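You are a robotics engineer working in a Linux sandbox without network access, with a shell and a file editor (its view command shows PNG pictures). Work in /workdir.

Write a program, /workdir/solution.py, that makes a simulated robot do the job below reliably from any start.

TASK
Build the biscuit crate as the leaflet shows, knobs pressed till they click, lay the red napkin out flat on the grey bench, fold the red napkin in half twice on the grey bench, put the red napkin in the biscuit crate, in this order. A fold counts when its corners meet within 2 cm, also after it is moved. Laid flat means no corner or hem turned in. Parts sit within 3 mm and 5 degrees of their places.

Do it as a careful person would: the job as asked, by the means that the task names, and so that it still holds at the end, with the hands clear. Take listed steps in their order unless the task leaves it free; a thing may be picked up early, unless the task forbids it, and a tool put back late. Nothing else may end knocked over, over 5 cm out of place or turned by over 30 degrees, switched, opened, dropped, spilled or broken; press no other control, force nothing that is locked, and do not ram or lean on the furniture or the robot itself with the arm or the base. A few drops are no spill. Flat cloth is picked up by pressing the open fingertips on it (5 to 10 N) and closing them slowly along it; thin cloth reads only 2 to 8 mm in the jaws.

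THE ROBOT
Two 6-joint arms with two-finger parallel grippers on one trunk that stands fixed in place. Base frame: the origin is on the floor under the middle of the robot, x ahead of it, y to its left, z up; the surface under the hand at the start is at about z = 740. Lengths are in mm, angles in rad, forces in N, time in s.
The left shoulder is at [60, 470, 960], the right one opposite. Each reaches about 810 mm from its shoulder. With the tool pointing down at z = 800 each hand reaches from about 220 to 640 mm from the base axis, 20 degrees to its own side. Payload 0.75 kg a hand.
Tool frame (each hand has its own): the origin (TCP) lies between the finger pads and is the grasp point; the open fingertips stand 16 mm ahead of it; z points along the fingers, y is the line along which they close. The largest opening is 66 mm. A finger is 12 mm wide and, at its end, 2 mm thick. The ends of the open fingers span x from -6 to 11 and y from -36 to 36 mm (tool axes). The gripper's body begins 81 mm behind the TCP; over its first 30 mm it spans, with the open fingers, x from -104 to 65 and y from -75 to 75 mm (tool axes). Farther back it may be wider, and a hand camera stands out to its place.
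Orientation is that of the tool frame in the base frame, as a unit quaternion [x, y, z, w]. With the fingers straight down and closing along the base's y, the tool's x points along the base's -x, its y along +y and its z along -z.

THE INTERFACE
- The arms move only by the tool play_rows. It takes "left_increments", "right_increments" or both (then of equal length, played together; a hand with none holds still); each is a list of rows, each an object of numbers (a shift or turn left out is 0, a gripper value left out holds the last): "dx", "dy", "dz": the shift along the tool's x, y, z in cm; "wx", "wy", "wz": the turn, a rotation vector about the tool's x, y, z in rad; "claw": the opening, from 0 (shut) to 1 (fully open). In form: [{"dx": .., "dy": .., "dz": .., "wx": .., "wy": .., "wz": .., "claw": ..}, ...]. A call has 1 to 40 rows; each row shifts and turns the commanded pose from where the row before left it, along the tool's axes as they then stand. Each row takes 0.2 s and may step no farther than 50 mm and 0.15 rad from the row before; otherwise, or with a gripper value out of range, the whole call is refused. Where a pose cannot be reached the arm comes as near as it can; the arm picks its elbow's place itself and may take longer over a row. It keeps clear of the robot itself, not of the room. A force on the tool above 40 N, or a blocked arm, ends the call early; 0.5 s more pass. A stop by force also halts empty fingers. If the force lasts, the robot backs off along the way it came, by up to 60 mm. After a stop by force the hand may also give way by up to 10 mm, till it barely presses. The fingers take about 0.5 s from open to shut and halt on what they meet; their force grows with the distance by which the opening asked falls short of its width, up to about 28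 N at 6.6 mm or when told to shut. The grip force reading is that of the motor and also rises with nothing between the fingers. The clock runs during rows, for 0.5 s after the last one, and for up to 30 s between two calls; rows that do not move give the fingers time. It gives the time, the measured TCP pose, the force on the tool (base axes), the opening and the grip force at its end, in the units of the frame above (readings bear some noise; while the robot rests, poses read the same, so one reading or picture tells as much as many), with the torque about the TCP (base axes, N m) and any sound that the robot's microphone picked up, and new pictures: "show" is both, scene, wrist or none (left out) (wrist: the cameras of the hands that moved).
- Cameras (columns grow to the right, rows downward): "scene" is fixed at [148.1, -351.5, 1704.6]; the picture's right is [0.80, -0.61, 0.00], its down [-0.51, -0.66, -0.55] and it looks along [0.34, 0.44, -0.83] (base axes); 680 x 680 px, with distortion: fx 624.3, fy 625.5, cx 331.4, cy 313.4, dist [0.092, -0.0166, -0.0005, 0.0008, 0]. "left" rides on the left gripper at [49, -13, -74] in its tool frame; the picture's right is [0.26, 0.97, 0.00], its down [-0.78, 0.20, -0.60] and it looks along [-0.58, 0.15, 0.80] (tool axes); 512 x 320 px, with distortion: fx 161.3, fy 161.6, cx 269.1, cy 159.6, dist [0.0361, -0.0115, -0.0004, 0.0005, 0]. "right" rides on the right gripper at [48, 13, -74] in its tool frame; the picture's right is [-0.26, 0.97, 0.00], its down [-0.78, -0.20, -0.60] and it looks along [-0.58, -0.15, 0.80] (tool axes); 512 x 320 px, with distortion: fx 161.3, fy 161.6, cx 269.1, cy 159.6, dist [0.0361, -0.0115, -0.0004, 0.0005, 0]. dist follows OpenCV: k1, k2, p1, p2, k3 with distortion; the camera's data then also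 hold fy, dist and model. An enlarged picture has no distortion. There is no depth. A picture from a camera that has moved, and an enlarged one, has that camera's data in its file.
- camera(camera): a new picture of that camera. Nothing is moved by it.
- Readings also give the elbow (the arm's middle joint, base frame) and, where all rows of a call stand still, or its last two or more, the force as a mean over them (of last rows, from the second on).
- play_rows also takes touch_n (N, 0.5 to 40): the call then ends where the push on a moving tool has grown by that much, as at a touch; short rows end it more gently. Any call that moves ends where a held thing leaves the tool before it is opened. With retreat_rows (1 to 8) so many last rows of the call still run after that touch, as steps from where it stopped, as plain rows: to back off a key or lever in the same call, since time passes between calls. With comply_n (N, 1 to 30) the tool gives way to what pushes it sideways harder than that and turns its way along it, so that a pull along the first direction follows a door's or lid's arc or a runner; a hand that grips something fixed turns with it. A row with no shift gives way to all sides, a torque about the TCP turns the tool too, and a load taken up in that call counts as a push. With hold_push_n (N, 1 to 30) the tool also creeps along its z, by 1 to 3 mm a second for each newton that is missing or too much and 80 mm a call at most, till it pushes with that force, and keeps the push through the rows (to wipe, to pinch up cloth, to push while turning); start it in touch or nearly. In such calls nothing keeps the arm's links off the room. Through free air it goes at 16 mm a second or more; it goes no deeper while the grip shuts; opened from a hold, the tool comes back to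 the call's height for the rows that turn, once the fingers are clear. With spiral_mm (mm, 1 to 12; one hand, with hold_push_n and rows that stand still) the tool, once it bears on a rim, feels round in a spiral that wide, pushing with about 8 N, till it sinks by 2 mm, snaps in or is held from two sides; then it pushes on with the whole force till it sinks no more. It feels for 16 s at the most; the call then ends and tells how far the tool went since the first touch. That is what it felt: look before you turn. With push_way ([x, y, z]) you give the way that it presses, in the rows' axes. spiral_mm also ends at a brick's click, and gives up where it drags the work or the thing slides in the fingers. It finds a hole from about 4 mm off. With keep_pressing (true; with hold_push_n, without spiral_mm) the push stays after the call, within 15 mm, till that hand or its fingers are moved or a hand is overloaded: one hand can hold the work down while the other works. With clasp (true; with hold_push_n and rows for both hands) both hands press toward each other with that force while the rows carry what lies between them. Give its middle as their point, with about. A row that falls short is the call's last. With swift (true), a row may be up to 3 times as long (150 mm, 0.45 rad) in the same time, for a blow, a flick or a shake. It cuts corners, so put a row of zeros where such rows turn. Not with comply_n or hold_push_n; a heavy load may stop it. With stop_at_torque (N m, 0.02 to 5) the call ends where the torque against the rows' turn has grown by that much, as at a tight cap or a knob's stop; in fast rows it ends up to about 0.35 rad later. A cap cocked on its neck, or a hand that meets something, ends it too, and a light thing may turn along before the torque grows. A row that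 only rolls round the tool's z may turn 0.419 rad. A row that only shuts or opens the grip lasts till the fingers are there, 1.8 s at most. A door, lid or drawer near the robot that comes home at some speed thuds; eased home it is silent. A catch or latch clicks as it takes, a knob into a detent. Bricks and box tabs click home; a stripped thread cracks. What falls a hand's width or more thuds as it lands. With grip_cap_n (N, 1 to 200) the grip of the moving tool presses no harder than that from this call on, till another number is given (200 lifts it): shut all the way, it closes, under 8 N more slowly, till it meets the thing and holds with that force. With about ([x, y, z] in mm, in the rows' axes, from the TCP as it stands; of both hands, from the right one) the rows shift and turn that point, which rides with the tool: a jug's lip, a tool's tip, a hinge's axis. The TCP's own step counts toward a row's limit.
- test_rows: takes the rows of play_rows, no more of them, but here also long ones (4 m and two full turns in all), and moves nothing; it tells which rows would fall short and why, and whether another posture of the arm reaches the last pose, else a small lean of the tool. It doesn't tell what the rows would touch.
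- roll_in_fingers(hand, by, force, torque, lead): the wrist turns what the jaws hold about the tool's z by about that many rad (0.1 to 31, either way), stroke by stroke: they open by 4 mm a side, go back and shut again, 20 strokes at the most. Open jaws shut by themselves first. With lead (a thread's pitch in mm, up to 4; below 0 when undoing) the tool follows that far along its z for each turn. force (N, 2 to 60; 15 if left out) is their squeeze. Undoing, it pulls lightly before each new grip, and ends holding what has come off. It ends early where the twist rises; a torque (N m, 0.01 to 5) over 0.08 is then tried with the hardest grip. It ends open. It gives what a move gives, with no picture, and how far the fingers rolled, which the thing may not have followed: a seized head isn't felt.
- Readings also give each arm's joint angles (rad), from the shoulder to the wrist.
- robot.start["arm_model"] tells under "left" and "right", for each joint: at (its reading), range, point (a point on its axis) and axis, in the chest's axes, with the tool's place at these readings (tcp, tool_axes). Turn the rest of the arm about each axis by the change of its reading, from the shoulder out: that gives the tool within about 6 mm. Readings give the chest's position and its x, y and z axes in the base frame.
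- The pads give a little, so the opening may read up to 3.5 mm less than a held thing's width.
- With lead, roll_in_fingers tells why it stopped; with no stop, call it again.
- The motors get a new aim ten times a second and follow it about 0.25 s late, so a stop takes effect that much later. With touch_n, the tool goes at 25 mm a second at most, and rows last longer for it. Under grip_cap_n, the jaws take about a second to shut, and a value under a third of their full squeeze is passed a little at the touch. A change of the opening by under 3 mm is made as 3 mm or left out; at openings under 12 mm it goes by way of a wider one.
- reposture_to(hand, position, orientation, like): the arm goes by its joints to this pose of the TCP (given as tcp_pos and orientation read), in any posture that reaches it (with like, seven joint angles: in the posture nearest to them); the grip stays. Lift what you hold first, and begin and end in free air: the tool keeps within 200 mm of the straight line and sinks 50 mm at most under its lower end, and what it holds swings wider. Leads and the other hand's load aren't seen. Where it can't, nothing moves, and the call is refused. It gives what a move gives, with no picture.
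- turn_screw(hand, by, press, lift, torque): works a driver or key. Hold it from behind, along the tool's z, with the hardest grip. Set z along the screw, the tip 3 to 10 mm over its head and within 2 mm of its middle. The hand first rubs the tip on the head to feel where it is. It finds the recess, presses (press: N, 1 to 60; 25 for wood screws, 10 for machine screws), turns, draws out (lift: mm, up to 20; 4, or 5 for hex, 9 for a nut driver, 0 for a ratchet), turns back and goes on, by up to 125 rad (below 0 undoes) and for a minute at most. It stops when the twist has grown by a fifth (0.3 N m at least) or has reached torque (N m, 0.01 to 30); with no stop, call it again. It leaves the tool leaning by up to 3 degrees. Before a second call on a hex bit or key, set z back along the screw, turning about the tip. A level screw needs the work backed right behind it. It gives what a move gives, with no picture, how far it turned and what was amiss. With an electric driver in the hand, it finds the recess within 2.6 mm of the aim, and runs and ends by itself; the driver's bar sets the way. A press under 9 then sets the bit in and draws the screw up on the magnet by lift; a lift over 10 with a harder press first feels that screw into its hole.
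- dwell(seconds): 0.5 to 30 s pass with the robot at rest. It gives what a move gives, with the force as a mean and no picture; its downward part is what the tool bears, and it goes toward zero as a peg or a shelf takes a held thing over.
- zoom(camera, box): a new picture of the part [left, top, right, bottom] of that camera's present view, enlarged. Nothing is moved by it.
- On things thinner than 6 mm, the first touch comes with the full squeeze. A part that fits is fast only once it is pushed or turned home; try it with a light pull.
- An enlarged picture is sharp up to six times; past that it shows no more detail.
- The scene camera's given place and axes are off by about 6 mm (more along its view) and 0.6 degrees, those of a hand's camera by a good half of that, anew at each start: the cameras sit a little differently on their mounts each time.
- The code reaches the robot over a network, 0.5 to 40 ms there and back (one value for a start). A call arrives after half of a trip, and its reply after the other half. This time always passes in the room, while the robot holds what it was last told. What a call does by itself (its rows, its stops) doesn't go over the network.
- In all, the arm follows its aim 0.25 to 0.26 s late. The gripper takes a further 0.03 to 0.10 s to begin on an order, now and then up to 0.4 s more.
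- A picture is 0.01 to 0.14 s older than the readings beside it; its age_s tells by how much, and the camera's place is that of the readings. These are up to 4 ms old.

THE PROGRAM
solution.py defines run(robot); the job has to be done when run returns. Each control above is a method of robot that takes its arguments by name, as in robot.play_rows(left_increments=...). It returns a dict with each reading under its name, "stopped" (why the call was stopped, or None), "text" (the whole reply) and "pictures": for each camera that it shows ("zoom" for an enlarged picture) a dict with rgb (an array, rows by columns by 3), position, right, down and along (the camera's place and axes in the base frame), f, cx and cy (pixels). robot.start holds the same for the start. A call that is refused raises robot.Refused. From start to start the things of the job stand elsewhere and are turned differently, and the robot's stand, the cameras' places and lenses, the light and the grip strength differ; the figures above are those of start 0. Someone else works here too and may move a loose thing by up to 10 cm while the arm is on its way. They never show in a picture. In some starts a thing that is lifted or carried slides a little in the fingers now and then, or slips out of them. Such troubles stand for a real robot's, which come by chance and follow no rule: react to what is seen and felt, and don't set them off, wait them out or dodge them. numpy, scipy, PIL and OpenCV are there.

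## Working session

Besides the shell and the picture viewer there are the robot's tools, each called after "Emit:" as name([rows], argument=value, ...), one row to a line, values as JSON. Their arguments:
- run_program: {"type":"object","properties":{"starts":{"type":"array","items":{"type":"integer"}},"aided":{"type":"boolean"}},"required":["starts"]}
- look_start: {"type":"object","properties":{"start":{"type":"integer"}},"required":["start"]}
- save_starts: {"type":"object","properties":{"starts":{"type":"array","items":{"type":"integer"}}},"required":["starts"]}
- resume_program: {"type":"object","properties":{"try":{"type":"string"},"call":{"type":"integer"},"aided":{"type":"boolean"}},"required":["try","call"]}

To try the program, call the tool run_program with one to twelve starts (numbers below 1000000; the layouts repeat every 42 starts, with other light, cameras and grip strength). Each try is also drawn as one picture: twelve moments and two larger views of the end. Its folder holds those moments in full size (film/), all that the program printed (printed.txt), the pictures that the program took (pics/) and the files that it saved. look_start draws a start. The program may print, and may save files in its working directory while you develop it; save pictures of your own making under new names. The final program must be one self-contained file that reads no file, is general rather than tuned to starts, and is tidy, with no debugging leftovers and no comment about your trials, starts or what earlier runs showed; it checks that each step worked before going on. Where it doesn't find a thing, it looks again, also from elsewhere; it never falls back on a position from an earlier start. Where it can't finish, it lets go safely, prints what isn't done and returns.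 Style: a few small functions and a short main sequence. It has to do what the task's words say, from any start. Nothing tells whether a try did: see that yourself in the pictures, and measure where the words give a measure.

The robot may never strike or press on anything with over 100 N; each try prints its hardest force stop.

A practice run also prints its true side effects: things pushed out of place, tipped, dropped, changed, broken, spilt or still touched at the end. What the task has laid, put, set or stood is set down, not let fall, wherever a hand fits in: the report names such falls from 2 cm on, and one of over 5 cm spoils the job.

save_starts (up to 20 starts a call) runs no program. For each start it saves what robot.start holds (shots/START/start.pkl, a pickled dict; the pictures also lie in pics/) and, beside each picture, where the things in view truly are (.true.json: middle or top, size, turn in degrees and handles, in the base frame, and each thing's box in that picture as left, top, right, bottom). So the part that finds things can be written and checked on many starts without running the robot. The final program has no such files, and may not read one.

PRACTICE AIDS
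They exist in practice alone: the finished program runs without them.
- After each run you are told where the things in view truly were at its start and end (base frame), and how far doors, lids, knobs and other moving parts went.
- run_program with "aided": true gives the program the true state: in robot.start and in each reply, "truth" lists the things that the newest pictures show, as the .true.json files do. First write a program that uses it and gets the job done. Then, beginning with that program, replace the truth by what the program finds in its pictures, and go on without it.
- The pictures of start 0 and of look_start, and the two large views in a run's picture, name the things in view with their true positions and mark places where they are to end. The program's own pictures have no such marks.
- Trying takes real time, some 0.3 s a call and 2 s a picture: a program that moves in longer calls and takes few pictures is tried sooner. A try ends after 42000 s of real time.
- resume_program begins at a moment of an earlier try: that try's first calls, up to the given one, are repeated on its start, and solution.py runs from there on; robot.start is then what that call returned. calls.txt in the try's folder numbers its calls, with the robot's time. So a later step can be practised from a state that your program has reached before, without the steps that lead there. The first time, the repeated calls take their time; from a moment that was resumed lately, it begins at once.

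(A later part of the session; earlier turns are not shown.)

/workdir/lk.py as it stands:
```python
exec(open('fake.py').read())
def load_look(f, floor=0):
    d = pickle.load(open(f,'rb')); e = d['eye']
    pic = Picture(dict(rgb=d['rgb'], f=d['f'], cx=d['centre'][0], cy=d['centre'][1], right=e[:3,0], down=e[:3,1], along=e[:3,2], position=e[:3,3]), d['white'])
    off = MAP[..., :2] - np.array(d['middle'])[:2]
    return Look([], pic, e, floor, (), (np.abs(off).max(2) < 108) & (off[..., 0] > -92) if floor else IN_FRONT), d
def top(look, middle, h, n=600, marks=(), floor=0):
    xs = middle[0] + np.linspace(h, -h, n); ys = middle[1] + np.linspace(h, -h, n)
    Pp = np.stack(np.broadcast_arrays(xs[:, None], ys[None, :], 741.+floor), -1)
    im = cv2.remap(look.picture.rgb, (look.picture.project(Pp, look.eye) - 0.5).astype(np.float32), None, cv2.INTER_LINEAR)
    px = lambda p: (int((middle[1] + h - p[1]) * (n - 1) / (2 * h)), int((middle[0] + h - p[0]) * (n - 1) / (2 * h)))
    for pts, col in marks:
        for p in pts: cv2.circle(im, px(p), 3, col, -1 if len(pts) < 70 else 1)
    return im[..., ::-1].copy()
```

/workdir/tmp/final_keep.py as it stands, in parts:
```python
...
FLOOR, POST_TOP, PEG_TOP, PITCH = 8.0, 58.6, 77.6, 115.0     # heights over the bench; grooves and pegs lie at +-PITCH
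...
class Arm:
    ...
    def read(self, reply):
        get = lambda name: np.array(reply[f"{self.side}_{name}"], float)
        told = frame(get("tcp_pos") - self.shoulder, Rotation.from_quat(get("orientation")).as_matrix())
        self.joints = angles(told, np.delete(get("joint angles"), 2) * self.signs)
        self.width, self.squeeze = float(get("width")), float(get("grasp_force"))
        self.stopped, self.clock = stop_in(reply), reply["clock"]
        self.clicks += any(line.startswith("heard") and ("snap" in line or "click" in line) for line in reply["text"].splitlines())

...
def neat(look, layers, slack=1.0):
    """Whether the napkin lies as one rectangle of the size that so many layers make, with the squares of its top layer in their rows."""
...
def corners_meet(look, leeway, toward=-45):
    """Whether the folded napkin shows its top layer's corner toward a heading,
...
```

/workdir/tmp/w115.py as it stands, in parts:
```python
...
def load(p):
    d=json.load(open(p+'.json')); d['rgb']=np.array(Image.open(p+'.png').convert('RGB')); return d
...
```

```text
truly, at the start (base frame, mm): crate base middle [407.0, 86.0, 779.0], turned -82.0 degrees; green fir side middle [479.0, 426.0, 773.0], turned 2.0 degrees; red star side middle [480.0, 391.0, 773.0], turned 2.0 degrees; cream arched side middle [481.0, 356.0, 784.0], turned 2.0 degrees; green fir side middle [482.0, 321.0, 773.0], turned 2.0 degrees; handle rail middle [476.0, 507.0, 781.0], turned 2.0 degrees; handle rail middle [477.0, 464.0, 781.0], turned 2.0 degrees; red corner knob middle [332.0, 494.0, 759.0], turned -10.0 degrees; red corner knob middle [261.0, 403.0, 751.0], turned 144.0 degrees; red corner knob middle [315.0, 378.0, 762.0], turned -88.0 degrees; red corner knob middle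 [330.0, 319.0, 759.0], turned -163.0 degrees; red napkin middle [483.0, -229.0, 757.0], its own corners [[442.0, -255.0, 740.0], [388.0, -229.0, 757.0], [435.0, -199.0, 771.0], [572.0, -304.0, 741.0]], 25% lying open; grey bench top [645.0, 30.0, 740.0], turned 90.0 degrees; biscuit crate top [407.0, 86.0, 749.0], turned -82.0 degrees; crate parts board middle [454.0, 410.0, 750.0], turned -88.0 degrees
truly, at the end (base frame, mm): crate base middle [377.0, -396.0, 779.0], turned -92.0 degrees; green fir side middle [372.0, -511.0, 775.0], turned 178.0 degrees; red star side middle [262.0, -392.0, 775.0], turned -92.0 degrees; cream arched side middle [492.0, -400.0, 786.0], turned 88.0 degrees; green fir side middle [382.0, -281.0, 775.0], turned -2.0 degrees; handle rail middle [373.0, -511.0, 822.0], turned 178.0 degrees; handle rail middle [382.0, -280.0, 822.0], turned -2.0 degrees; red corner knob middle [258.0, -506.0, 823.0], turned -12.0 degrees; red corner knob middle [487.0, -515.0, 823.0], turned -58.0 degrees; red corner knob middle [266.0, -276.0, 823.0], turned -111.0 degrees; red corner knob middle [496.0, -285.0, 823.0], turned 106.0 degrees; red napkin middle [463.0, 5.0, 742.0], its own corners [[618.0, -139.0, 741.0], [624.0, 150.0, 757.0], [306.0, 180.0, 741.0], [311.0, -139.0, 754.0]], 97% lying open; grey bench top [645.0, 30.0, 740.0], turned 90.0 degrees; biscuit crate top [377.0, -396.0, 749.0], turned -92.0 degrees; biscuit crate leaflet middle [811.0, 46.0, 873.0], turned -92.0 degrees; crate parts board middle [452.0, 410.0, 750.0], turned -88.0 degrees
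Traceback (most recent call last):
  File "solution.py", line 2706, in run
    persist(cell, stow_napkin, 60, start_over)
    ~~~~~~~^^^^^^^^^^^^^^^^^^^^^^^^^^^^^^^^^^^
  File "solution.py", line 2655, in persist
    return step(cell)
  File "solution.py", line 2689, in stow_napkin
    fold_once(cell)
    ~~~~~~~~~^^^^^^
  File "solution.py", line 2405, in fold_once
    if not any(pinch_middle(cell, lay_flat(cell)) for _ in range(4)):
           ~~~^^^^^^^^^^^^^^^^^^^^^^^^^^^^^^^^^^^^^^^^^^^^^^^^^^^^^^
  File "solution.py", line 2405, in <genexpr>
    if not any(pinch_middle(cell, lay_flat(cell)) for _ in range(4)):
                                  ~~~~~~~~^^^^^^
  File "solution.py", line 2300, in lay_flat
    look, near = best_look(cell, near), MIDDLE
                 ~~~~~~~~~^^^^^^^^^^^^
  File "solution.py", line 2289, in best_look
    looks = [find_napkin(cell, near)]
             ~~~~~~~~~~~^^^^^^^^^^^^
  File "solution.py", line 1749, in find_napkin
    clear_view(cell, near)
    ~~~~~~~~~~^^^^^^^^^^^^
  File "solution.py", line 830, in clear_view
    park(*cell.arms)
    ~~~~^^^^^^^^^^^^
  File "solution.py", line 818, in park
    arm.swing(T)
    ~~~~~~~~~^^^
  File "solution.py", line 679, in swing
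    self.reposture(*(coming or (T, q)))
    ~~~~~~~~~~~~~~^^^^^^^^^^^^^^^^^^^^^
  File "solution.py", line 702, in reposture
    if not (self.by_joints(last) or self.by_joints(high(first)) and self.by_rows(high(last)) and self.by_joints(last)):
            ~~~~~~~~~~~~~~^^^^^^
  File "solution.py", line 715, in by_joints
    self.took(self.robot.reposture_to(
              ^^^^^^^^^^^^^^^^^^^^^^^
  File "solution.py", line 2844, in _capped
    raise RuntimeError('practice try cut off at its time cap')
RuntimeError: practice try cut off at its time cap
```

```bash
cd /workdir && cp tmp/final_keep.py solution.py; for d in runs/175_*; do echo "== $d"; grep -B3 "RETRY" $d/log.txt | grep -v "^--" | cut -c1-190; done
```

```text
== runs/175_start138
1807 #1237 NEAT 4 regular 15 whole 15
1807 #1237    excess [-0.3  1.8  6.4 10.4]
1807 #1237    CORNER differs 0.14 reach [15.8 29.2]
1807 #1237 RETRY stow_napkin the napkin's corners do not meet
== runs/175_start139
1256 #891    NAP laid2 [[626, -86, 741], [611, -101, 741], [280, -83, 741], [287, -82, 741]] 0.51 756.00
1256 #891       gaps laid2 [21, 346, 339, 331, 325, 7]
1256 #891 NEAT 2 regular 28 whole 27
1256 #891 RETRY stow_napkin the napkin is not neatly folded
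1639 #1096 NEAT 4 regular 14 whole 15
1639 #1096    excess [ 2.1 11.  11.4 17.4]
1639 #1096    CORNER differs 0.19 reach [19.8 15.8]
1639 #1096 RETRY stow_napkin the napkin's corners do not meet
1952 #1269    excess [ 4.5  4.5 15.4 17.4]
1952 #1269 strip [ 0.7 -1.3  0.   0.   0.  -1.8]
1952 #1269    CORNER differs 0.13 reach [15.8  3. ]
1952 #1269 RETRY stow_napkin the corners of the napkin's first fold do not meet
== runs/175_start140
1582 #1086    CORNER differs 0.12 reach [-1.2 13.8]
1582 #1086 NEAT 4 regular 16 whole 15
1582 #1086    excess [-21.4   5.6   6.5  11. ]
1582 #1086 RETRY stow_napkin the napkin is not seen to lie neatly folded in the crate
== runs/175_start141
1998 #1292 NEAT 4 regular 20 whole 17
1998 #1292    excess [ 5.6  6.2  6.6 10.2]
1998 #1292    CORNER differs 0.24 reach [  8.6 -11.8]
1998 #1292 RETRY stow_napkin the napkin's corners do not meet
== runs/175_start142
1351 #948    NAP laid2 [[608, -116, 741], [596, -129, 752], [267, -76, 744], [277, -77, 745]] 0.50 756.00
1351 #948       gaps laid2 [21, 343, 333, 333, 323, 10]
1351 #948 NEAT 2 regular 28 whole 28
1351 #948 RETRY stow_napkin the napkin is not neatly folded
2030 #1315 NEAT 4 regular 16 whole 16
2030 #1315    excess [3.2 6.9 7.2 7.9]
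2030 #1315    CORNER differs 0.14 reach [ 6.8 16.8]
2030 #1315 RETRY stow_napkin the napkin is not seen to lie neatly folded in the crate
== runs/175_start143
1426 #1005 NEAT 4 regular 17 whole 12
1426 #1005    excess [ 2.4  3.4  9.6 10.1]
1426 #1005    CORNER differs 0.14 reach [-1.2 24.8]
1426 #1005 RETRY stow_napkin the napkin is not seen to lie neatly folded in the crate
1946 #1295 NEAT 4 regular 15 whole 14
1946 #1295    excess [3.3 5.7 6.3 9.7]
1946 #1295    CORNER differs 0.26 reach [9.  4.8]
1946 #1295 RETRY stow_napkin the napkin's corners do not meet
2270 #1474    excess [ 1.1  4.2 13.3 18.3]
2270 #1474 strip [1.2 1.3 0.  0.  0.  0.2]
2270 #1474    CORNER differs 0.13 reach [-1.2 15.8]
2270 #1474 RETRY stow_napkin the corners of the napkin's first fold do not meet
== runs/175_start144
1152 #840 strip [-5.2 -1.8  0.   0.   0.   1.2]
1152 #840    CORNER differs 0.14 reach [3.8 4.8]
1152 #840    CORNER differs 0.19 reach [29.2  9.8]
1152 #840 RETRY stow_napkin the corners of the napkin's first fold do not meet
1462 #1008    excess [ 4.1  4.1 11.4 12.4]
1462 #1008 strip [ 1.7 -1.5  0.   0.   0.  -1.3]
1462 #1008    CORNER differs 0.20 reach [0.2 5.2]
1462 #1008 RETRY stow_napkin the corners of the napkin's first fold do not meet
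2070 #1343 NEAT 4 regular 16 whole 16
2070 #1343    excess [ 6.6  6.6  7.8 11.8]
2070 #1343    CORNER differs 0.24 reach [ 1.8 21.2]
2070 #1343 RETRY stow_napkin the napkin's corners do not meet
== runs/175_start145
1234 #918       gaps laid4 [26, 26, 29, 22, 16, 34]
1234 #918 NEAT 4 regular 16 whole 16
1234 #918    excess [ 6.  12.  20.1 24. ]
1234 #918 RETRY stow_napkin the napkin is not neatly folded
2328 #1486    NAP laid2 [[297, 50, 741], [323, -241, 762], [354, -268, 741], [427, -89, 741]] 0.38 786.00
2328 #1486       gaps laid2 [293, 323, 190, 46, 185, 193]
2328 #1486 NEAT 2 regular 15 whole 13
2328 #1486 RETRY stow_napkin the napkin is not neatly folded
== runs/175_start146
2188 #1434       gaps laid4 [36, 23, 34, 25, 8, 29]
2188 #1434 NEAT 4 regular 16 whole 16
2188 #1434    excess [-3.2  3.5  9.1 26.9]
2188 #1434 RETRY stow_napkin the napkin is not neatly folded
== runs/175_start147
1571 #1073 NEAT 4 regular 17 whole 16
1571 #1073    excess [-1.6  5.1  5.4  7.9]
1571 #1073    CORNER differs 0.12 reach [ 0.1 15.6]
1571 #1073 RETRY stow_napkin the napkin is not seen to lie neatly folded in the crate
== runs/175_start148
1822 #1171 NEAT 4 regular 17 whole 14
1822 #1171    excess [ 4.   4.5  6.6 11.5]
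1822 #1171    CORNER differs 0.27 reach [  8.2 -11.8]
1822 #1171 RETRY stow_napkin the napkin is not seen to lie neatly folded in the crate
== runs/175_start149
```

```bash
cd /workdir && diff tmp/solution_run173.py tmp/final_v25.py; grep -n "def fold_once" -A32 lib/o_fold.py
```

```text
751c751
< PATIENCE = 7500.0                        # seconds after which nothing is begun anew
---
> PATIENCE = 15000.0                       # seconds after which nothing is begun anew
1520c1520,1521
< MAP = np.stack(np.meshgrid(np.arange(190, 730, DOT), np.arange(-700, 380, DOT), [BENCH + 1]), -1)[:, :, 0]
---
> MAP = np.stack(np.meshgrid(np.arange(190, 775, DOT), np.arange(-700, 380, DOT), [BENCH + 1]), -1)[:, :, 0]
> IN_FRONT = MAP[..., 0] < 730             # the part of it that is short of the leaflet
1571c1572
<         self.whole = self.area > 0.1 * SIDE ** 2 and np.sum(cv2.dilate(np.uint8(self.mask), disc(6)) & ~self.free) < 0.004 * len(self.points)
---
>         self.whole = self.area > 0.1 * SIDE ** 2 and np.sum(cv2.dilate(np.uint8(self.mask), disc(6)) & ~self.free & IN_FRONT) < 0.004 * len(self.points)
1673c1674
<     region = np.abs(apply(inv(cell.base.T), MAP)[..., :2]).max(2) < 108 if floor else MAP[..., 1] > cell.bench_end
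---
>     region = np.abs(apply(inv(cell.base.T), MAP)[..., :2]).max(2) < 108 if floor else IN_FRONT & (MAP[..., 1] > cell.bench_end)
2253,2255c2254,2256
< def corners_meet(look, leeway):
<     """Whether the twice folded napkin shows its top layer's corner at the far right,
<     with no other layer standing out beyond that by more than a leeway (to the right, and ahead)."""
---
> def corners_meet(look, leeway, toward=-45):
>     """Whether the folded napkin shows its top layer's corner toward a heading,
>     with no other layer standing out beyond its two hems by more than a leeway."""
2259,2260c2260,2262
<     turned = wrap(heading(grid_of(places)[1][0]), 90)
<     last, inside = np.r_[places[np.argmax(places @ level(turned - 45)[:2])], BENCH], -local[..., :2].min(-1)
---
>     toward += wrap(heading(grid_of(places)[1][0]), 90)
>     last, inside = np.r_[places[np.argmax(places @ level(toward)[:2])], BENCH], -local[..., :2].min(-1)
>     napkin = look.dye * cv2.dilate(np.uint8(look.mask), disc(10))
2262c2264
<         dye = sample(look.dye, apply(frame(last, turn(Z, turned - 90 + twist)), local))
---
>         dye = sample(napkin, apply(frame(last, turn(Z, toward - 45 + twist)), local))
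2266c2268,2269
<         fits.append((differs, np.percentile(beyond[(dye > 0.25) & (inside < 5)], 99.5, axis=0)))
---
>         cloth, red = (np.percentile(beyond[(dye > least) & (inside < 5)], 99.5, axis=0) for least in (0.25, 0.75))
>         fits.append((differs, cloth - np.minimum(red, 0) * cut))    # pale cloth beyond a red hem is another layer's
2344c2347,2348
<         corners = laid_corners(cell, 2)
---
>         look = find_napkin(cell, MIDDLE, 290)
>         corners = laid_corners(cell, 2, look)
2346a2351,2352
>         elif not all(corners_meet(look, 12, toward) for toward in (-45, -135)):
>             raise Failed("the corners of the napkin's first fold do not meet")
2382c2388
<     if not corners_meet(look, (19, 19)):
---
>     if not corners_meet(look, 19):
2479c2485
<     if not (neat(look, 4, 0.68) and corners_meet(look, (10.5, 11))):
---
>     if not (neat(look, 4, 0.72) and corners_meet(look, (10.5, 11))):
92:def fold_once(cell):
93-    if not any(pinch_middle(cell, lay_flat(cell)) for _ in range(4)):
94-        raise Failed("the napkin is not folded")
95-    lay_double(cell)
96-
97-
98-def strip_pose(corners):
99-    sides = corners - np.roll(corners, 1, axis=0)
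100-    return frame(corners.mean(0), turn(Z, wrap(heading(max(sides, key=np.linalg.norm)) + 45, 180) + 45))
101-
102-
103-def turn_strip(cell, start):
104-    """Turns the once folded napkin on the bench till one of its ends is toward the robot and its crease is on the left."""
105-    poses = [nudged(start, np.repeat([min(2 * k, 1), k], 3) * gap(start, STRIP_AT)) @ np.diag([1, 1 + 0.02 * k, 1, 1]) for k in np.linspace(0, 1, 11)]
106-    slide({arm: [eased(arm, np.r_[apply(T, spot)[:2], BENCH + 3, tipped(side_of(arm) * Y, 0.28), yaw + heading(T[:, 0])]) for T in poses]
107-           for arm, spot, yaw in ((cell.left, (30, 120, 0), -45), (cell.right, (0, -110, 0), -90))})
108-
109-
110-def turn_over(cell, corners):
111-    """Takes the near end of the once folded napkin with both hands, and lays it on the far end. False if the hands get no hold."""
112-    inward, across = heading(corners[1:3].mean(0) - corners.mean(0)), unit(corners[3] - corners[0])
113-    ends = {cell.left: corners[[3, 2]] - 18 * across, cell.right: corners[:2] + 50 * across}
114-    if not scoop(cell, {arm: (end[0], inward) for arm, end in ends.items()}, 48, 2, {arm: -side_of(arm) for arm in ends},
115-                 {arm: -side_of(arm) * np.arange(0.3, 0.65, 0.1) for arm in ends}) or not got_hold(*ends):
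116-        return False
117-    gaps(cell.robot, 'scooped')
118-    route = lambda *stops: {arm: [holding(arm, far + along * level(inward) + up * Z, inward, tipped(side_of(arm) * Y, 0.3)) for along, up in stops]
119-                            for arm, (_, far) in ends.items()}
120-    glide(route((-280, 45), (-235, 85), (-172, 105), (-116, 75), (-92, 52)), 10, 2)
121-    gaps(cell.robot, 'apex')
122-    for arm, end in ends.items():    # the napkin has crept while it was taken up
123-        edge = look_with(cell, arm, end[1], 60).edge(end[1], inward + 180)
124-        log('   far edge', end[1], edge)
```

```bash
cd /workdir && for d in runs/175_*; do echo "== $d"; grep "gaps laid\|gaps .*crate\|gaps in\|gaps tid\|gaps put\|gaps press\|gaps pat\|gaps turn\|CORNER\|RETRY\|checkpoint" $d/log.txt | sed 's/ \+/ /g; s/stow_napkin//' | cut -c1-90; done; sed -n '/^def corners_meet/,/^def [a-z_]*(/p' lib/o_fold.py; sed -n '/^def tidy_in_crate/,$p' lib/o_fold.py; grep -h "gaps" runs/175_start147/log.txt | tail -4; ls runs/175_start147 | tr '\n' ' ' | tail -c 900
```

```text
== runs/175_start138
1728 #1190 gaps laid2 [329, 333, 10, 4, 326, 330]
1757 #1205 gaps laid2 [330, 333, 11, 3, 327, 330]
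1757 #1205 CORNER differs 0.15 reach [-1.2 5.2]
1757 #1205 CORNER differs 0.14 reach [-1.2 -1.2]
1807 #1237 gaps laid4 [39, 20, 10, 24, 34, 17]
1807 #1237 CORNER differs 0.14 reach [15.8 29.2]
1807 #1237 RETRY  the napkin's corners do not meet
2255 #1467 gaps laid2 [329, 328, 4, 5, 332, 331]
2284 #1482 gaps laid2 [328, 328, 3, 5, 330, 330]
2284 #1482 CORNER differs 0.17 reach [0.2 0.2]
2284 #1482 CORNER differs 0.17 reach [3.8 4.8]
== runs/175_start139
1223 #874 gaps laid2 [22, 345, 337, 331, 323, 8]
1256 #891 gaps laid2 [21, 346, 339, 331, 325, 7]
1256 #891 RETRY  the napkin is not neatly folded
1524 #1030 gaps laid2 [8, 342, 335, 334, 327, 11]
1558 #1047 gaps laid2 [8, 338, 333, 330, 326, 7]
1586 #1063 gaps laid2 [8, 339, 334, 331, 326, 7]
1586 #1063 CORNER differs 0.13 reach [3. 4.8]
1586 #1063 CORNER differs 0.13 reach [3.8 3.8]
1639 #1096 gaps laid4 [24, 15, 24, 25, 26, 10]
1639 #1096 CORNER differs 0.19 reach [19.8 15.8]
1639 #1096 RETRY  the napkin's corners do not meet
1891 #1236 gaps laid2 [23, 338, 333, 328, 322, 7]
1924 #1253 gaps laid2 [24, 339, 333, 327, 320, 7]
1952 #1269 gaps laid2 [24, 339, 332, 327, 319, 8]
1952 #1269 CORNER differs 0.13 reach [15.8 3. ]
1952 #1269 RETRY  the corners of the napkin's first fold do not meet
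== runs/175_start140
1276 #911 gaps laid2 [11, 328, 332, 331, 335, 5]
1306 #926 gaps laid2 [11, 326, 328, 330, 332, 5]
1330 #940 gaps laid2 [11, 329, 331, 332, 334, 4]
1330 #940 CORNER differs 0.11 reach [6.8 3. ]
1330 #940 CORNER differs 0.11 reach [0.2 3.8]
1377 #971 gaps laid4 [10, 10, 13, 10, 14, 17]
1377 #971 CORNER differs 0.13 reach [ 1.8 13.8]
1397 #982 gaps laid4 [9, 13, 11, 11, 12, 17]
1418 #994 gaps patted [9, 14, 12, 10, 12, 18]
1450 #1016 gaps laid4 [9, 14, 12, 10, 12, 18]
1474 #1029 gaps laid4 [9, 15, 12, 11, 12, 18]
1496 #1041 gaps laid4 [6, 14, 13, 9, 16, 17]
1548 #1061 gaps laid [6, 18, 16, 13, 14, 16]
1557 #1069 gaps in [6, 16, 10, 15, 7, 17]
1579 #1081 gaps patted [6, 15, 9, 14, 6, 18]
1582 #1086 CORNER differs 0.12 reach [-1.2 13.8]
1582 #1086 RETRY  the napkin is not seen to lie neatly folded in the crate
2182 #1412 gaps laid2 [330, 336, 12, 8, 326, 332]
2211 #1427 gaps laid2 [326, 333, 10, 8, 324, 330]
2234 #1441 gaps laid2 [327, 333, 12, 8, 323, 329]
2234 #1441 CORNER differs 0.10 reach [ 0.2 -1.2]
2234 #1441 CORNER differs 0.13 reach [ 6.8 -1.2]
2285 #1474 gaps laid4 [16, 17, 16, 7, 7, 1]
2285 #1474 CORNER differs 0.14 reach [3.8 9.8]
2305 #1485 gaps laid4 [16, 16, 15, 6, 7, 1]
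== runs/175_start141
1913 #1241 gaps laid2 [22, 328, 327, 320, 319, 4]
1942 #1256 gaps laid2 [23, 329, 328, 319, 318, 4]
1942 #1256 CORNER differs 0.11 reach [ 3.2 -2.5]
1942 #1256 CORNER differs 0.17 reach [ 9.2 -1.2]
1998 #1292 gaps laid4 [16, 10, 11, 6, 7, 3]
1998 #1292 CORNER differs 0.24 reach [ 8.6 -11.8]
1998 #1292 RETRY  the napkin's corners do not meet
== runs/175_start142
1322 #933 gaps laid2 [25, 344, 334, 331, 321, 10]
1351 #948 gaps laid2 [21, 343, 333, 333, 323, 10]
1351 #948 RETRY  the napkin is not neatly folded
1725 #1140 gaps laid2 [16, 342, 336, 332, 326, 6]
1754 #1155 gaps laid2 [15, 340, 335, 331, 326, 5]
1778 #1169 gaps laid2 [15, 340, 335, 331, 326, 5]
1778 #1169 CORNER differs 0.18 reach [4.8 8.2]
1778 #1169 CORNER differs 0.17 reach [0.2 0.2]
1827 #1200 gaps laid4 [12, 14, 16, 18, 10, 12]
1827 #1200 CORNER differs 0.14 reach [ 8.2 12. ]
1848 #1211 gaps laid4 [12, 13, 17, 18, 10, 14]
1869 #1223 gaps patted [12, 9, 15, 19, 9, 20]
1899 #1245 gaps laid4 [12, 9, 15, 19, 9, 20]
1923 #1258 gaps laid4 [12, 9, 15, 19, 8, 19]
1943 #1270 gaps laid4 [12, 8, 13, 19, 7, 18]
1995 #1290 gaps laid [13, 10, 15, 17, 7, 14]
2004 #1298 gaps in [10, 9, 13, 13, 5, 14]
2027 #1310 gaps patted [10, 9, 14, 13, 5, 13]
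2030 #1315 CORNER differs 0.14 reach [ 6.8 16.8]
2030 #1315 CORNER differs 0.14 reach [ 6.8 16.8]
2030 #1315 RETRY  the napkin is not seen to lie neatly folded in the crate
== runs/175_start143
1146 #843 gaps laid2 [9, 338, 329, 331, 322, 9]
1175 #858 gaps laid2 [8, 338, 330, 331, 323, 8]
1175 #858 CORNER differs 0.12 reach [4.5 1.8]
1175 #858 CORNER differs 0.10 reach [2.2 2.2]
1224 #890 gaps laid4 [28, 5, 9, 26, 21, 6]
1224 #890 CORNER differs 0.14 reach [-1.2 18.4]
1244 #901 gaps laid4 [29, 7, 3, 35, 30, 6]
1266 #913 gaps patted [28, 7, 3, 35, 29, 7]
1297 #935 gaps laid4 [28, 7, 3, 35, 29, 7]
1321 #948 gaps laid4 [29, 8, 4, 36, 31, 6]
1343 #960 gaps laid4 [30, 7, 5, 35, 30, 6]
1390 #980 gaps laid [29, 15, 10, 29, 25, 6]
1400 #988 gaps in [32, 21, 17, 52, 46, 9]
1422 #1000 gaps patted [29, 10, 7, 39, 35, 8]
1426 #1005 CORNER differs 0.14 reach [-1.2 24.8]
1426 #1005 CORNER differs 0.14 reach [-1.2 24.8]
1426 #1005 RETRY  the napkin is not seen to lie neatly folded in the crate
1862 #1248 gaps laid2 [12, 337, 336, 330, 329, 4]
1892 #1263 gaps laid2 [12, 336, 337, 329, 330, 5]
1892 #1263 CORNER differs 0.13 reach [3.2 6.8]
1892 #1263 CORNER differs 0.13 reach [-1.2 1.8]
1946 #1295 gaps laid4 [5, 13, 24, 16, 21, 28]
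1946 #1295 CORNER differs 0.26 reach [9. 4.8]
1946 #1295 RETRY  the napkin's corners do not meet
2240 #1459 gaps laid2 [336, 343, 27, 8, 318, 325]
2270 #1474 gaps laid2 [335, 343, 26, 8, 317, 325]
2270 #1474 CORNER differs 0.13 reach [-1.2 15.8]
2270 #1474 RETRY  the corners of the napkin's first fold do not meet
== runs/175_start144
1057 #787 gaps laid2 [333, 338, 4, 6, 330, 335]
1086 #802 gaps laid2 [331, 335, 3, 5, 328, 333]
1110 #816 gaps laid2 [331, 336, 3, 5, 329, 334]
1110 #816 CORNER differs 0.14 reach [3.9 3.2]
1110 #816 CORNER differs 0.12 reach [2.2 3.8]
1152 #840 gaps laid2 [314, 321, 11, 8, 315, 322]
1152 #840 CORNER differs 0.14 reach [3.8 4.8]
1152 #840 CORNER differs 0.19 reach [29.2 9.8]
1152 #840 RETRY  the corners of the napkin's first fold do not meet
1410 #979 gaps laid2 [20, 338, 338, 326, 327, 6]
1440 #994 gaps laid2 [21, 338, 337, 327, 326, 6]
1462 #1008 gaps laid2 [22, 337, 337, 325, 325, 5]
1462 #1008 CORNER differs 0.20 reach [0.2 5.2]
1462 #1008 RETRY  the corners of the napkin's first fold do not meet
1968 #1282 gaps laid2 [329, 336, 6, 7, 323, 330]
1997 #1297 gaps laid2 [328, 333, 5, 6, 323, 329]
2021 #1311 gaps laid2 [330, 336, 6, 6, 325, 331]
2021 #1311 CORNER differs 0.13 reach [5.2 3.3]
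2021 #1311 CORNER differs 0.13 reach [3.8 2.2]
2070 #1343 gaps laid4 [10, 11, 32, 4, 33, 37]
2070 #1343 CORNER differs 0.24 reach [ 1.8 21.2]
2070 #1343 RETRY  the napkin's corners do not meet
2347 #1490 gaps laid2 [6, 334, 330, 328, 324, 4]
2376 #1505 gaps laid2 [8, 332, 328, 324, 320, 4]
2400 #1519 gaps laid2 [7, 332, 327, 325, 320, 6]
2400 #1519 CORNER differs 0.17 reach [ 3.2 -1.2]
2400 #1519 CORNER differs 0.17 reach [8.2 1.8]
2449 #1550 gaps laid4 [6, 18, 17, 19, 18, 4]
2449 #1550 CORNER differs 0.18 reach [2.5 3.8]
== runs/175_start145
1152 #869 gaps laid2 [330, 342, 7, 24, 325, 338]
1181 #884 gaps laid2 [330, 343, 7, 23, 324, 337]
1181 #884 CORNER differs 0.13 reach [3.8 9.2]
1181 #884 CORNER differs 0.09 reach [3.8 2.4]
1234 #918 gaps laid4 [26, 26, 29, 22, 16, 34]
1234 #918 RETRY  the napkin is not neatly folded
2328 #1486 gaps laid2 [293, 323, 190, 46, 185, 193]
2328 #1486 RETRY  the napkin is not neatly folded
== runs/175_start146
2087 #1373 gaps laid2 [318, 341, 8, 30, 315, 337]
2116 #1388 gaps laid2 [316, 339, 8, 31, 313, 336]
2140 #1402 gaps laid2 [317, 339, 7, 30, 314, 336]
2140 #1402 CORNER differs 0.16 reach [3.8 0.2]
2140 #1402 CORNER differs 0.13 reach [2.2 4.5]
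2188 #1434 gaps laid4 [36, 23, 34, 25, 8, 29]
2188 #1434 RETRY  the napkin is not neatly folded
== runs/175_start147
1278 #903 gaps laid2 [1, 337, 323, 336, 322, 28]
1310 #920 gaps laid2 [1, 337, 323, 336, 322, 29]
1310 #920 CORNER differs 0.15 reach [3. 1.8]
1310 #920 CORNER differs 0.10 reach [2.2 3.8]
1362 #954 gaps laid4 [2, 15, 1, 16, 2, 15]
1362 #954 CORNER differs 0.14 reach [3.2 5.2]
1385 #967 gaps laid4 [3, 17, 2, 17, 4, 15]
1406 #979 gaps patted [9, 8, 1, 13, 8, 7]
1441 #1003 gaps laid4 [9, 8, 1, 13, 8, 7]
1465 #1016 gaps laid4 [9, 9, 1, 14, 8, 9]
1486 #1028 gaps laid4 [8, 6, 1, 12, 8, 5]
1537 #1048 gaps laid [13, 8, 3, 20, 15, 6]
1546 #1056 gaps in [11, 18, 2, 22, 9, 18]
1568 #1068 gaps patted [12, 11, 2, 19, 12, 10]
1571 #1073 CORNER differs 0.12 reach [ 0.1 15.6]
1571 #1073 CORNER differs 0.12 reach [ 0.1 15.6]
1571 #1073 RETRY  the napkin is not seen to lie neatly folded in the crate
== runs/175_start148
1501 #990 gaps laid2 [333, 339, 5, 6, 329, 335]
1535 #1007 gaps laid2 [332, 338, 4, 6, 328, 334]
1535 #1007 CORNER differs 0.13 reach [5.2 1.8]
1535 #1007 CORNER differs 0.14 reach [4.3 5.2]
1586 #1039 gaps laid4 [16, 16, 27, 7, 35, 39]
1586 #1039 CORNER differs 0.18 reach [ 8.2 12.8]
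1612 #1052 gaps laid4 [16, 16, 28, 7, 36, 40]
1634 #1065 gaps laid4 [16, 15, 27, 7, 35, 39]
1655 #1077 gaps patted [12, 10, 20, 7, 22, 27]
1690 #1101 gaps laid4 [12, 10, 20, 7, 22, 27]
1715 #1114 gaps laid4 [12, 10, 20, 7, 21, 25]
1736 #1126 gaps laid4 [12, 10, 20, 5, 22, 24]
1788 #1146 gaps laid [10, 5, 25, 7, 20, 21]
1797 #1154 gaps in [18, 23, 25, 8, 33, 40]
1819 #1166 gaps patted [9, 12, 27, 8, 28, 36]
1822 #1171 CORNER differs 0.27 reach [ 8.2 -11.8]
1822 #1171 CORNER differs 0.27 reach [ 8.2 -11.8]
1822 #1171 RETRY  the napkin is not seen to lie neatly folded in the crate
== runs/175_start149
def corners_meet(look, leeway, toward=-45):
    """Whether the folded napkin shows its top layer's corner toward a heading,
    with no other layer standing out beyond its two hems by more than a leeway."""
    places, local, fits = in_rows(look.squares(0.7)), patch(np.eye(4), 62), []
    if len(places) < 9:
        return False
    toward += wrap(heading(grid_of(places)[1][0]), 90)
    last, inside = np.r_[places[np.argmax(places @ level(toward)[:2])], BENCH], -local[..., :2].min(-1)
    napkin = look.dye * cv2.dilate(np.uint8(look.mask), disc(10))
    for twist, cut in itertools.product(range(-12, 13, 3), itertools.product((0, 1), repeat=2)):    # a hem is pale, or cuts through red squares
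        dye = sample(napkin, apply(frame(last, turn(Z, toward - 45 + twist)), local))
        beyond = local[..., :2] - (CHECK + STRIPE) / 2 - np.multiply(cut, SIDE % CHECK - STRIPE)
        pattern = cv2.GaussianBlur(weave(*np.moveaxis(np.where(cut, SIDE + beyond, -beyond), -1, 0)), (0, 0), 1)
        differs = np.sqrt(np.mean((dye - pattern)[(beyond.max(-1) < 0) & (inside < 20)] ** 2)) - 0.01 * sum(cut)
        cloth, red = (np.percentile(beyond[(dye > least) & (inside < 5)], 99.5, axis=0) for least in (0.25, 0.75))
        fits.append((differs, cloth - np.minimum(red, 0) * cut))    # pale cloth beyond a red hem is another layer's
    differs, reach = min(fits, key=lambda fit: fit[0])
    log('   CORNER differs', float(differs), 'reach', reach)
    return differs < 0.2 and np.all(reach < leeway)


def laid_corners(cell, layers, look=None):
def tidy_in_crate(cell):
    """Presses down the corners by which the napkin was held, and checks that it is still neatly folded."""
    arm, look = cell.right, look_in_crate(cell)
    gaps(cell.robot, 'in', 4, 'right')
    if look.area > 0.15 * SIDE ** 2:
        neat(look, 4) #D
        tip = apply(cell.base.T, np.clip(apply(inv(cell.base.T), look.box()[1]), -84, 84)) + FLOOR * Z
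        pat(arm, tip, heading(cell.base.T[:, 0]) + 135, 180)
        look = look_in_crate(cell)
        gaps(cell.robot, 'stroked', 4, 'right')
    corners_meet(look, 0) #D
    if not (neat(look, 4, 0.72) and corners_meet(look, (10.5, 11))):
        raise Failed("the napkin is not seen to lie neatly folded in the crate")


def start_over(cell):
    """Fetches the napkin back, out of the crate or from the bench's end, and moves the crate aside again."""
    for _ in range(8 * (cell.base.T[0, 3] > CRATE_ASIDE[0, 3] + 40)):
        look, floor = look_in_crate(cell), FLOOR + 2
        if look.area < 0.03 * SIDE ** 2:
            look, floor = find_napkin(cell, (430, -250)), 0
            if look.points[:, 1].min() > -235:
                break
        cell.room_over = relief(cell.things)
        arm = pluck_up(cell, look, floor)
        if arm:
            back_off([arm], 200)
            trail(arm, (330, 150), (500, -100))
            let_go(arm)
    move_crate(cell, cell.right, CRATE_ASIDE, 13)
1537 #1048       gaps laid [13, 8, 3, 20, 15, 6]
1546 #1056       gaps in [11, 18, 2, 22, 9, 18]
1568 #1068       gaps patted [12, 11, 2, 19, 12, 10]
1571 #1073       gaps stroked [12, 11, 2, 19, 12, 10]
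.jpg v1001_look.pkl v1015_look.jpg v1015_look.pkl v1027_look.jpg v1027_look.pkl v1055_look.jpg v1055_look.pkl v1072_look.jpg v1072_look.pkl v1082_look.jpg v1082_look.pkl v1107_look.jpg v1107_look.pkl v1110_look.jpg v1110_look.pkl v1129_look.jpg v1129_look.pkl v1134_look.pkl v1155_look.jpg v1155_look.pkl v1158_look.pkl v1180_look.jpg v1180_look.pkl v1183_look.pkl v1196_s_hang2.jpg v1204_look.jpg v1204_look.pkl v1207_look.pkl v1222_look.jpg v1222_look.pkl v1225_look.pkl v1247_look.jpg v1247_look.pkl v1250_look.pkl v1274_look.jpg v1274_look.pkl v1277_look.pkl v1293_s_hang2.jpg v1301_look.jpg v1301_look.pkl v1304_look.pkl v1319_s_hang2.jpg v1327_look.jpg v1327_look.pkl v1331_look.jpg v1331_look.pkl v1337_look.pkl v1338_look.pkl v1358_s_hang2.jpg v1366_look.jpg v1366_look.pkl v1371_look.pkl v1392_look.jpg v1392_look.pkl v1395_look.pkl v1419_look.jpg v1419_look.pkl v1422_look.pkl walls369.pkl 
```

```bash
cd /workdir; ls -t tmp/*.py | head -12; for f in $(ls -t tmp/*.py | head -14); do if grep -q "corners_meet" $f && [ $(wc -l < $f) -lt 80 ]; then echo "#### $f"; cat $f; fi; done | head -130
```

```text
tmp/final_keep.py
tmp/final_v25.py
tmp/e.py
tmp/st.py
tmp/rc.py
tmp/solution_run173.py
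tmp/un.py
tmp/dbg.py
tmp/f2.py
tmp/f1.py
tmp/ft.py
tmp/cv.py
#### tmp/rc.py
import sys,glob,json,os
exec(open('mock.py').read())
from PIL import Image
OUT=[]
log=lambda *a:OUT.append(a)
def data(f):
    d=json.load(open(f[:-4]+'.json')); d['rgb']=np.array(Image.open(f).convert('RGB')); return d
s=sys.argv[1]; D=f'runs/173_start{s}/pics'
fs=sorted(glob.glob(D+'/*.png'),key=lambda f:int(os.path.basename(f).split('_')[0]))
first=[f for f in fs if 'right' in f][0]
white=Picture(data(first)).bench_colour()
OFF=np.eye(4); c=fresh(); prev=-99; k=0
for f in fs:
    j=json.load(open(f[:-4]+'.json')); n=int(os.path.basename(f).split('_')[0])
    if n>700 and np.linalg.norm(np.array(j['position'])-[472,-402,1103])<70 and np.dot(j['along'],[0.755,0.169,-0.633])>0.97:
        k=k+1 if n-prev<40 else 0; prev=n
        if k!=1: continue
        pic=Picture(data(f),white); c.place_crate(CRATE_AHEAD); eye=Guess(pic.eye)
        if n<900: continue
        best=(-1,)
        for tr in range(14):
            eye=Guess(pic.eye@OFF@frame(R=rotation(np.random.default_rng(tr).normal(0,0.05,3)*(tr>0))))
            for _ in range(3):
                c.place_crate(CRATE_AHEAD); c.base.expect(CRATE_AHEAD); c.fit([(pic,eye.expect(eye.T,10,4))],[c.base],(30,)+FAR)
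            if c.base.share>best[0]: best=(c.base.share,eye)
            if best[0]>0.65: OFF=inv(pic.eye)@eye.T; break
        eye=best[1]
        c.place_crate(c.base.T)
        things=[t for t in c.things if t is not c.base]
        look=Look(things,pic,eye.T,FLOOR+3,(),np.abs(apply(inv(c.base.T),MAP)[...,:2]).max(2)<108)
        OUT.clear(); a=neat(look,4,0.72); b=corners_meet(look,(10.5,12.5))
        print(s,n,round(c.base.share,2),a,b,[np.round(x,2).tolist() for o in OUT for x in o if not isinstance(x,str)],flush=True)
        pickle.dump(dict(rgb=pic.rgb,f=pic.f,centre=pic.centre,eye=eye.T,white=white,middle=c.base.T[:3,3],half=140),open(f'tmp/crate_{s}_{n:04d}.pkl','wb'))
        cv2.imwrite(f'tmp/top_{s}_{n:04d}.jpg',top(look,c.base.T[:2,3],115,460,floor=FLOOR+3))
#### tmp/un.py
exec(open('mock.py').read())
import glob
OUT=[]; log=lambda *a:OUT.append(a)
S=[s[0] for s in pickle.load(open('tmp/sorted.pkl','rb'))]
for f in sorted(glob.glob('tmp/crate_1*.pkl')):
    if f not in S:
        look,d=load_look(f,FLOOR+3); OUT.clear(); a=neat(look,4,0.68); b=corners_meet(look,(10.5,11))
        print(f[10:18],int(a),int(b),[np.round(x,2 if np.ndim(x)==0 else 0).tolist() for o in OUT for x in o if not isinstance(x,str)][1:])
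#### tmp/f2.py
import sys
__name__='x'
exec(open('tmp/f1.py').read())
def data(f):
    d=json.load(open(f[:-4]+'.json')); d['rgb']=np.array(Image.open(f).convert('RGB')); return d
for s in sys.argv[1:]:
    fs=sorted(glob.glob(f'runs/173_start{s}/pics/*.png'),key=lambda f:int(os.path.basename(f).split('_')[0]))
    white=Picture(data(f'runs/173_start{s}/pics/000_scene.png')).bench_colour()
    sc=[json.load(open(f[:-4]+'.json'))['position'][2]>1500 for f in fs]
    for k,f in enumerate(fs):
        n=int(os.path.basename(f).split('_')[0])
        if n>600 and sc[k:k+6]==[1,0,0,0,0,1] and sc[k-1]:
            L=[]
            for g in (f,fs[k+5]):
                pic=Picture(data(g),white); L.append(Look([],pic,pic.eye,0,(),(MAP[...,1]>-230)&(MAP[...,0]<680)))
            if neat(L[0],2):
                log=lambda *a:O.append(np.round(a[3]).tolist()+[round(a[1],2)]) if "CORNER" in a[0] else None; O=[]; r=[int(corners_meet(L[0],12,t)) for t in (-45,-135)]+[int(corners_meet(L[1],19))]; print(s,n,r,O,"LAST" if len(fs)-k<23 else "")
#### tmp/ft.py
exec(open('mock.py').read())
import glob
log=lambda *a:None
G=lambda C:np.linalg.norm(C[:,None]-C,axis=-1).max()
def feats(look):
    places, local, fits = in_rows(look.squares(0.7)), patch(np.eye(4), 62), []
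    if len(places) < 9: return None
    turned = wrap(heading(grid_of(places)[1][0]), 90)
    last, inside = np.r_[places[np.argmax(places @ level(turned - 45)[:2])], BENCH], -local[..., :2].min(-1)
    for twist, cut in itertools.product(range(-12, 13, 3), itertools.product((0, 1), repeat=2)):
        dye = sample(look.dye, apply(frame(last, turn(Z, turned - 90 + twist)), local))
        beyond = local[..., :2] - (CHECK + STRIPE) / 2 - np.multiply(cut, SIDE % CHECK - STRIPE)
        pattern = cv2.GaussianBlur(weave(*np.moveaxis(np.where(cut, SIDE + beyond, -beyond), -1, 0)), (0, 0), 1)
        on=(beyond.max(-1) < 0) & (inside < 20)
        differs = np.sqrt(np.mean((dye - pattern)[on] ** 2)) - 0.01 * sum(cut)
        band=[np.sqrt(np.mean((dye - pattern)[on&(local[...,k]>14)] ** 2)) for k in (0,1)]
        wide=np.sqrt(np.mean((dye - pattern)[(beyond.max(-1) < 0)] ** 2))
        fits.append((differs, cut, np.round(band,2).tolist(), round(float(wide),2), np.percentile(beyond[(dye > 0.25) & (inside < 5)], 99.5, axis=0).round().tolist(), np.percentile(beyond[(dye > 0.25) & (inside < 50)], 99.8, axis=0).round().tolist()))
    b=min(fits,key=lambda f:f[0])
    allp=look.squares(0.55); near=allp[np.abs((allp-last[:2])@turn(Z,turned)[:2,:2]).max(1)<2.45*CHECK]
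    n,st=grid_of(places); bends=places-n@st; bends-=bends.mean(0)
    A=np.c_[n,np.ones(len(n))]; res=places-A@np.linalg.lstsq(A,places,rcond=None)[0]
    return (*b[1:],len(places),round(float(np.sqrt((bends**2).sum(1).mean())),1),round(float(np.sqrt((res**2).sum(1).mean())),1))
S=pickle.load(open('tmp/sorted.pkl','rb'))
for i,(f,C) in enumerate(S):
    look,d=load_look(f,FLOOR+3)
    a=neat(look,4,0.68); b=corners_meet(look,(10.5,12.5))
    if b: print(i,'g',round(G(C)),int(a),*feats(look))
for f in sorted(glob.glob('tmp/crate_1*.pkl')):
    if f not in [s[0] for s in S]:
        look,d=load_look(f,FLOOR+3); print(f[10:18],int(neat(look,4,0.68)),*feats(look))
#### tmp/cv.py
exec(open('mock.py').read())
OUT=[]; log=lambda *a:OUT.append(a)
items=[i for i in pickle.load(open('tmp/labelled.pkl','rb')) if i[1]=='stroked']
G=lambda C:np.linalg.norm(C[:,None]-C,axis=-1).max()
ims=[];store=[]
for f,t,C in sorted(items,key=lambda i:G(i[2])):
    look,d=load_look(f,FLOOR+3)
    if look.area<1000: continue
    OUT.clear(); a=neat(look,4,0.68); b=corners_meet(look,(10.5,11))
    name=f.split('/')[1].replace('start','').replace('crate_','')[:8]
    print(len(ims),name,round(G(C)),round(G(C[:,:2])),int(a),int(b),[np.round(x,2 if np.ndim(x)==0 else 0).tolist() for o in OUT for x in o if not isinstance(x,str)][1:],(C-[*C[:,:2].mean(0),750]).round().astype(int)[np.argsort(-C[:,2])].tolist())
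    tip=look.points[np.argmax(look.points@level(-45))]
    im=top(look,tip[:2]+[-25,25],48,200,floor=FLOOR+3); im=np.uint8(np.clip(im*230./np.percentile(im,99.5),0,255))
    cv2.putText(im,f'{len(ims)} g{G(C):.0f} {int(a)}{int(b)}',(2,14),0,0.5,(255,0,0),1); ims.append(im); store.append((f,C))
while len(ims)%8: ims.append(0*ims[0])
cv2.imwrite('tmp/m.jpg',np.vstack([np.hstack(ims[i:i+8]) for i in range(0,len(ims),8)]))
pickle.dump(store,open('tmp/sorted.pkl','wb'))
```

```bash
cd /workdir && cat > tmp/q.py <<'E'
exec(open('mock.py').read())
import glob
from multiprocessing import Pool
OUT=[]; log=lambda *a:OUT.append(a)
G=lambda C:np.linalg.norm(C[:,None]-C,axis=-1).max()
S=[(f,round(G(C))) for f,C in pickle.load(open('tmp/sorted.pkl','rb'))]
for s,n,g in ((140,1086,18),(142,1315,14),(143,1005,39),(147,1073,19),(148,1171,36)):
    S.append((max(f for f in glob.glob(f'runs/175_start{s}/v*_look.pkl') if int(f.split('/v')[1][:4])<=n),g))
def one(a):
    f,g=a; look,d=load_look(f,FLOOR+3); OUT.clear(); ok=neat(look,4,0.72); OUT.clear(); b=corners_meet(look,(10.5,11))
    return g,f[-34:],int(ok),int(b),[(round(o[1],2),np.round(o[3],1).tolist()) for o in OUT if 'CORNER' in o[0]]
for r in sorted(map(one,S)): print(*r)
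E
timeout 60 python3 tmp/q.py
```

```text
7 tmp/crate_126_1936.pkl 1 1 [(0.12, [-2.8, 1.8])]
9 runs/170_start124/v1234_look.pkl 1 1 [(0.12, [0.8, 8.2])]
12 runs/165_start66/v1033_look.pkl 1 1 [(0.15, [1.5, 1.8])]
12 tmp/crate_128_1714.pkl 1 1 [(0.13, [9.8, 6.8])]
12 tmp/crate_134_1164.pkl 1 1 [(0.14, [2.2, 5.2])]
13 runs/157_start13/v0941_look.pkl 1 0 [(0.12, [11.2, 11.2])]
13 runs/165_start57/v1463_look.pkl 1 1 [(0.1, [5.2, 8.2])]
13 runs/168_start124/v1788_look.pkl 1 0 [(0.11, [2.2, 12.8])]
14 runs/175_start142/v1314_look.pkl 1 0 [(0.14, [6.8, 16.8])]
14 tmp/crate_132_1590.pkl 1 1 [(0.14, [-1.2, 4.8])]
15 runs/168_start119/v1350_look.pkl 0 0 [(0.2, [3.2, 29.2])]
16 runs/165_start57/v1081_look.pkl 1 1 [(0.12, [1.5, 6.8])]
16 runs/166_start96/v1923_look.pkl 0 1 [(0.15, [1.5, 8.2])]
17 runs/166_start104/v1345_look.pkl 1 1 [(0.13, [9.8, 7.8])]
17 runs/166_start85/v1107_look.pkl 1 0 []
17 runs/166_start86/v1222_look.pkl 1 1 [(0.14, [4.8, 2.9])]
17 tmp/crate_133_1209.pkl 1 0 [(0.15, [-2.8, 12.0])]
17 tmp/crate_135_1659.pkl 1 0 [(0.14, [3.8, 11.2])]
18 runs/168_start105/v1359_look.pkl 1 0 [(0.28, [1.8, -13.2])]
18 runs/175_start140/v1085_look.pkl 0 0 [(0.12, [-1.2, 13.8])]
19 runs/165_start48/v1677_look.pkl 1 1 [(0.15, [3.8, 4.8])]
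19 runs/165_start50/v1273_look.pkl 1 0 []
19 runs/175_start147/v1072_look.pkl 1 0 [(0.12, [0.1, 15.6])]
20 runs/158_start83/v1189_look.pkl 0 0 [(0.12, [5.2, 29.2])]
20 runs/165_start72/v1120_look.pkl 1 0 [(0.15, [36.2, 6.8])]
20 runs/166_start100/v1349_look.pkl 0 1 [(0.15, [9.2, 10.5])]
20 runs/166_start84/v0977_look.pkl 0 0 [(0.33, [5.7, -11.8])]
20 runs/168_start111/v1609_look.pkl 1 1 [(0.12, [3.8, 8.2])]
20 tmp/crate_131_1099.pkl 1 1 [(0.14, [1.5, 9.8])]
21 runs/168_start124/v1207_look.pkl 0 1 [(0.12, [1.5, 6.8])]
22 runs/165_start60/v1026_look.pkl 0 1 [(0.13, [-1.4, 10.8])]
22 runs/165_start64/v1191_look.pkl 0 1 [(0.11, [2.2, 6.8])]
22 runs/168_start105/v0963_look.pkl 0 1 [(0.13, [-1.2, -0.8])]
23 runs/148_start13/v0910_look.pkl 1 1 [(0.12, [3.8, 6.8])]
23 runs/166_start96/v1470_look.pkl 1 0 [(0.13, [15.8, 4.8])]
24 runs/158_start78/v0990_look.pkl 1 0 [(0.15, [15.2, 12.8])]
24 runs/168_start122/v1334_look.pkl 0 1 [(0.14, [2.2, 9.8])]
26 runs/165_start72/v1572_look.pkl 1 0 [(0.24, [-4.2, 3.2])]
26 runs/168_start112/v1621_look.pkl 0 1 [(0.17, [9.2, 10.5])]
26 runs/168_start118/v1583_look.pkl 1 1 [(0.13, [1.1, 3.8])]
26 tmp/crate_137_3669.pkl 1 0 [(0.14, [2.2, 13.5])]
29 runs/168_start125/v1077_look.pkl 0 1 [(0.12, [9.2, 3.2])]
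30 runs/166_start84/v1673_look.pkl 1 0 [(0.13, [-1.2, 20.2])]
30 runs/166_start85/v1577_look.pkl 0 0 []
30 runs/168_start118/v1086_look.pkl 1 1 [(0.13, [-1.2, 6.8])]
30 tmp/crate_130_1150.pkl 1 1 [(0.13, [-1.2, 3.5])]
33 runs/166_start91/v1231_look.pkl 1 0 [(0.29, [19.8, -13.2])]
33 runs/168_start109/v1586_look.pkl 1 0 [(0.15, [-1.2, 22.5])]
36 runs/175_start148/v1170_look.pkl 1 0 [(0.27, [8.2, -11.8])]
37 runs/158_start68/v1109_look.pkl 1 0 [(0.14, [11.2, 10.8])]
39 runs/175_start143/v1004_look.pkl 1 0 [(0.14, [-1.2, 24.8])]
42 tmp/crate_136_1764.pkl 1 1 [(0.12, [6.2, 0.2])]
44 runs/168_start125/v1650_look.pkl 1 0 [(0.21, [1.5, 15.2])]
46 runs/158_start56/v1204_look.pkl 0 0 [(0.18, [17.2, 9.8])]
56 runs/168_start107/v1421_look.pkl 1 0 [(0.23, [-13.2, 36.2])]
94 runs/155_start13/v0940_look.pkl 0 0 []
228 runs/158_start71/v1224_look.pkl 0 0 []
```

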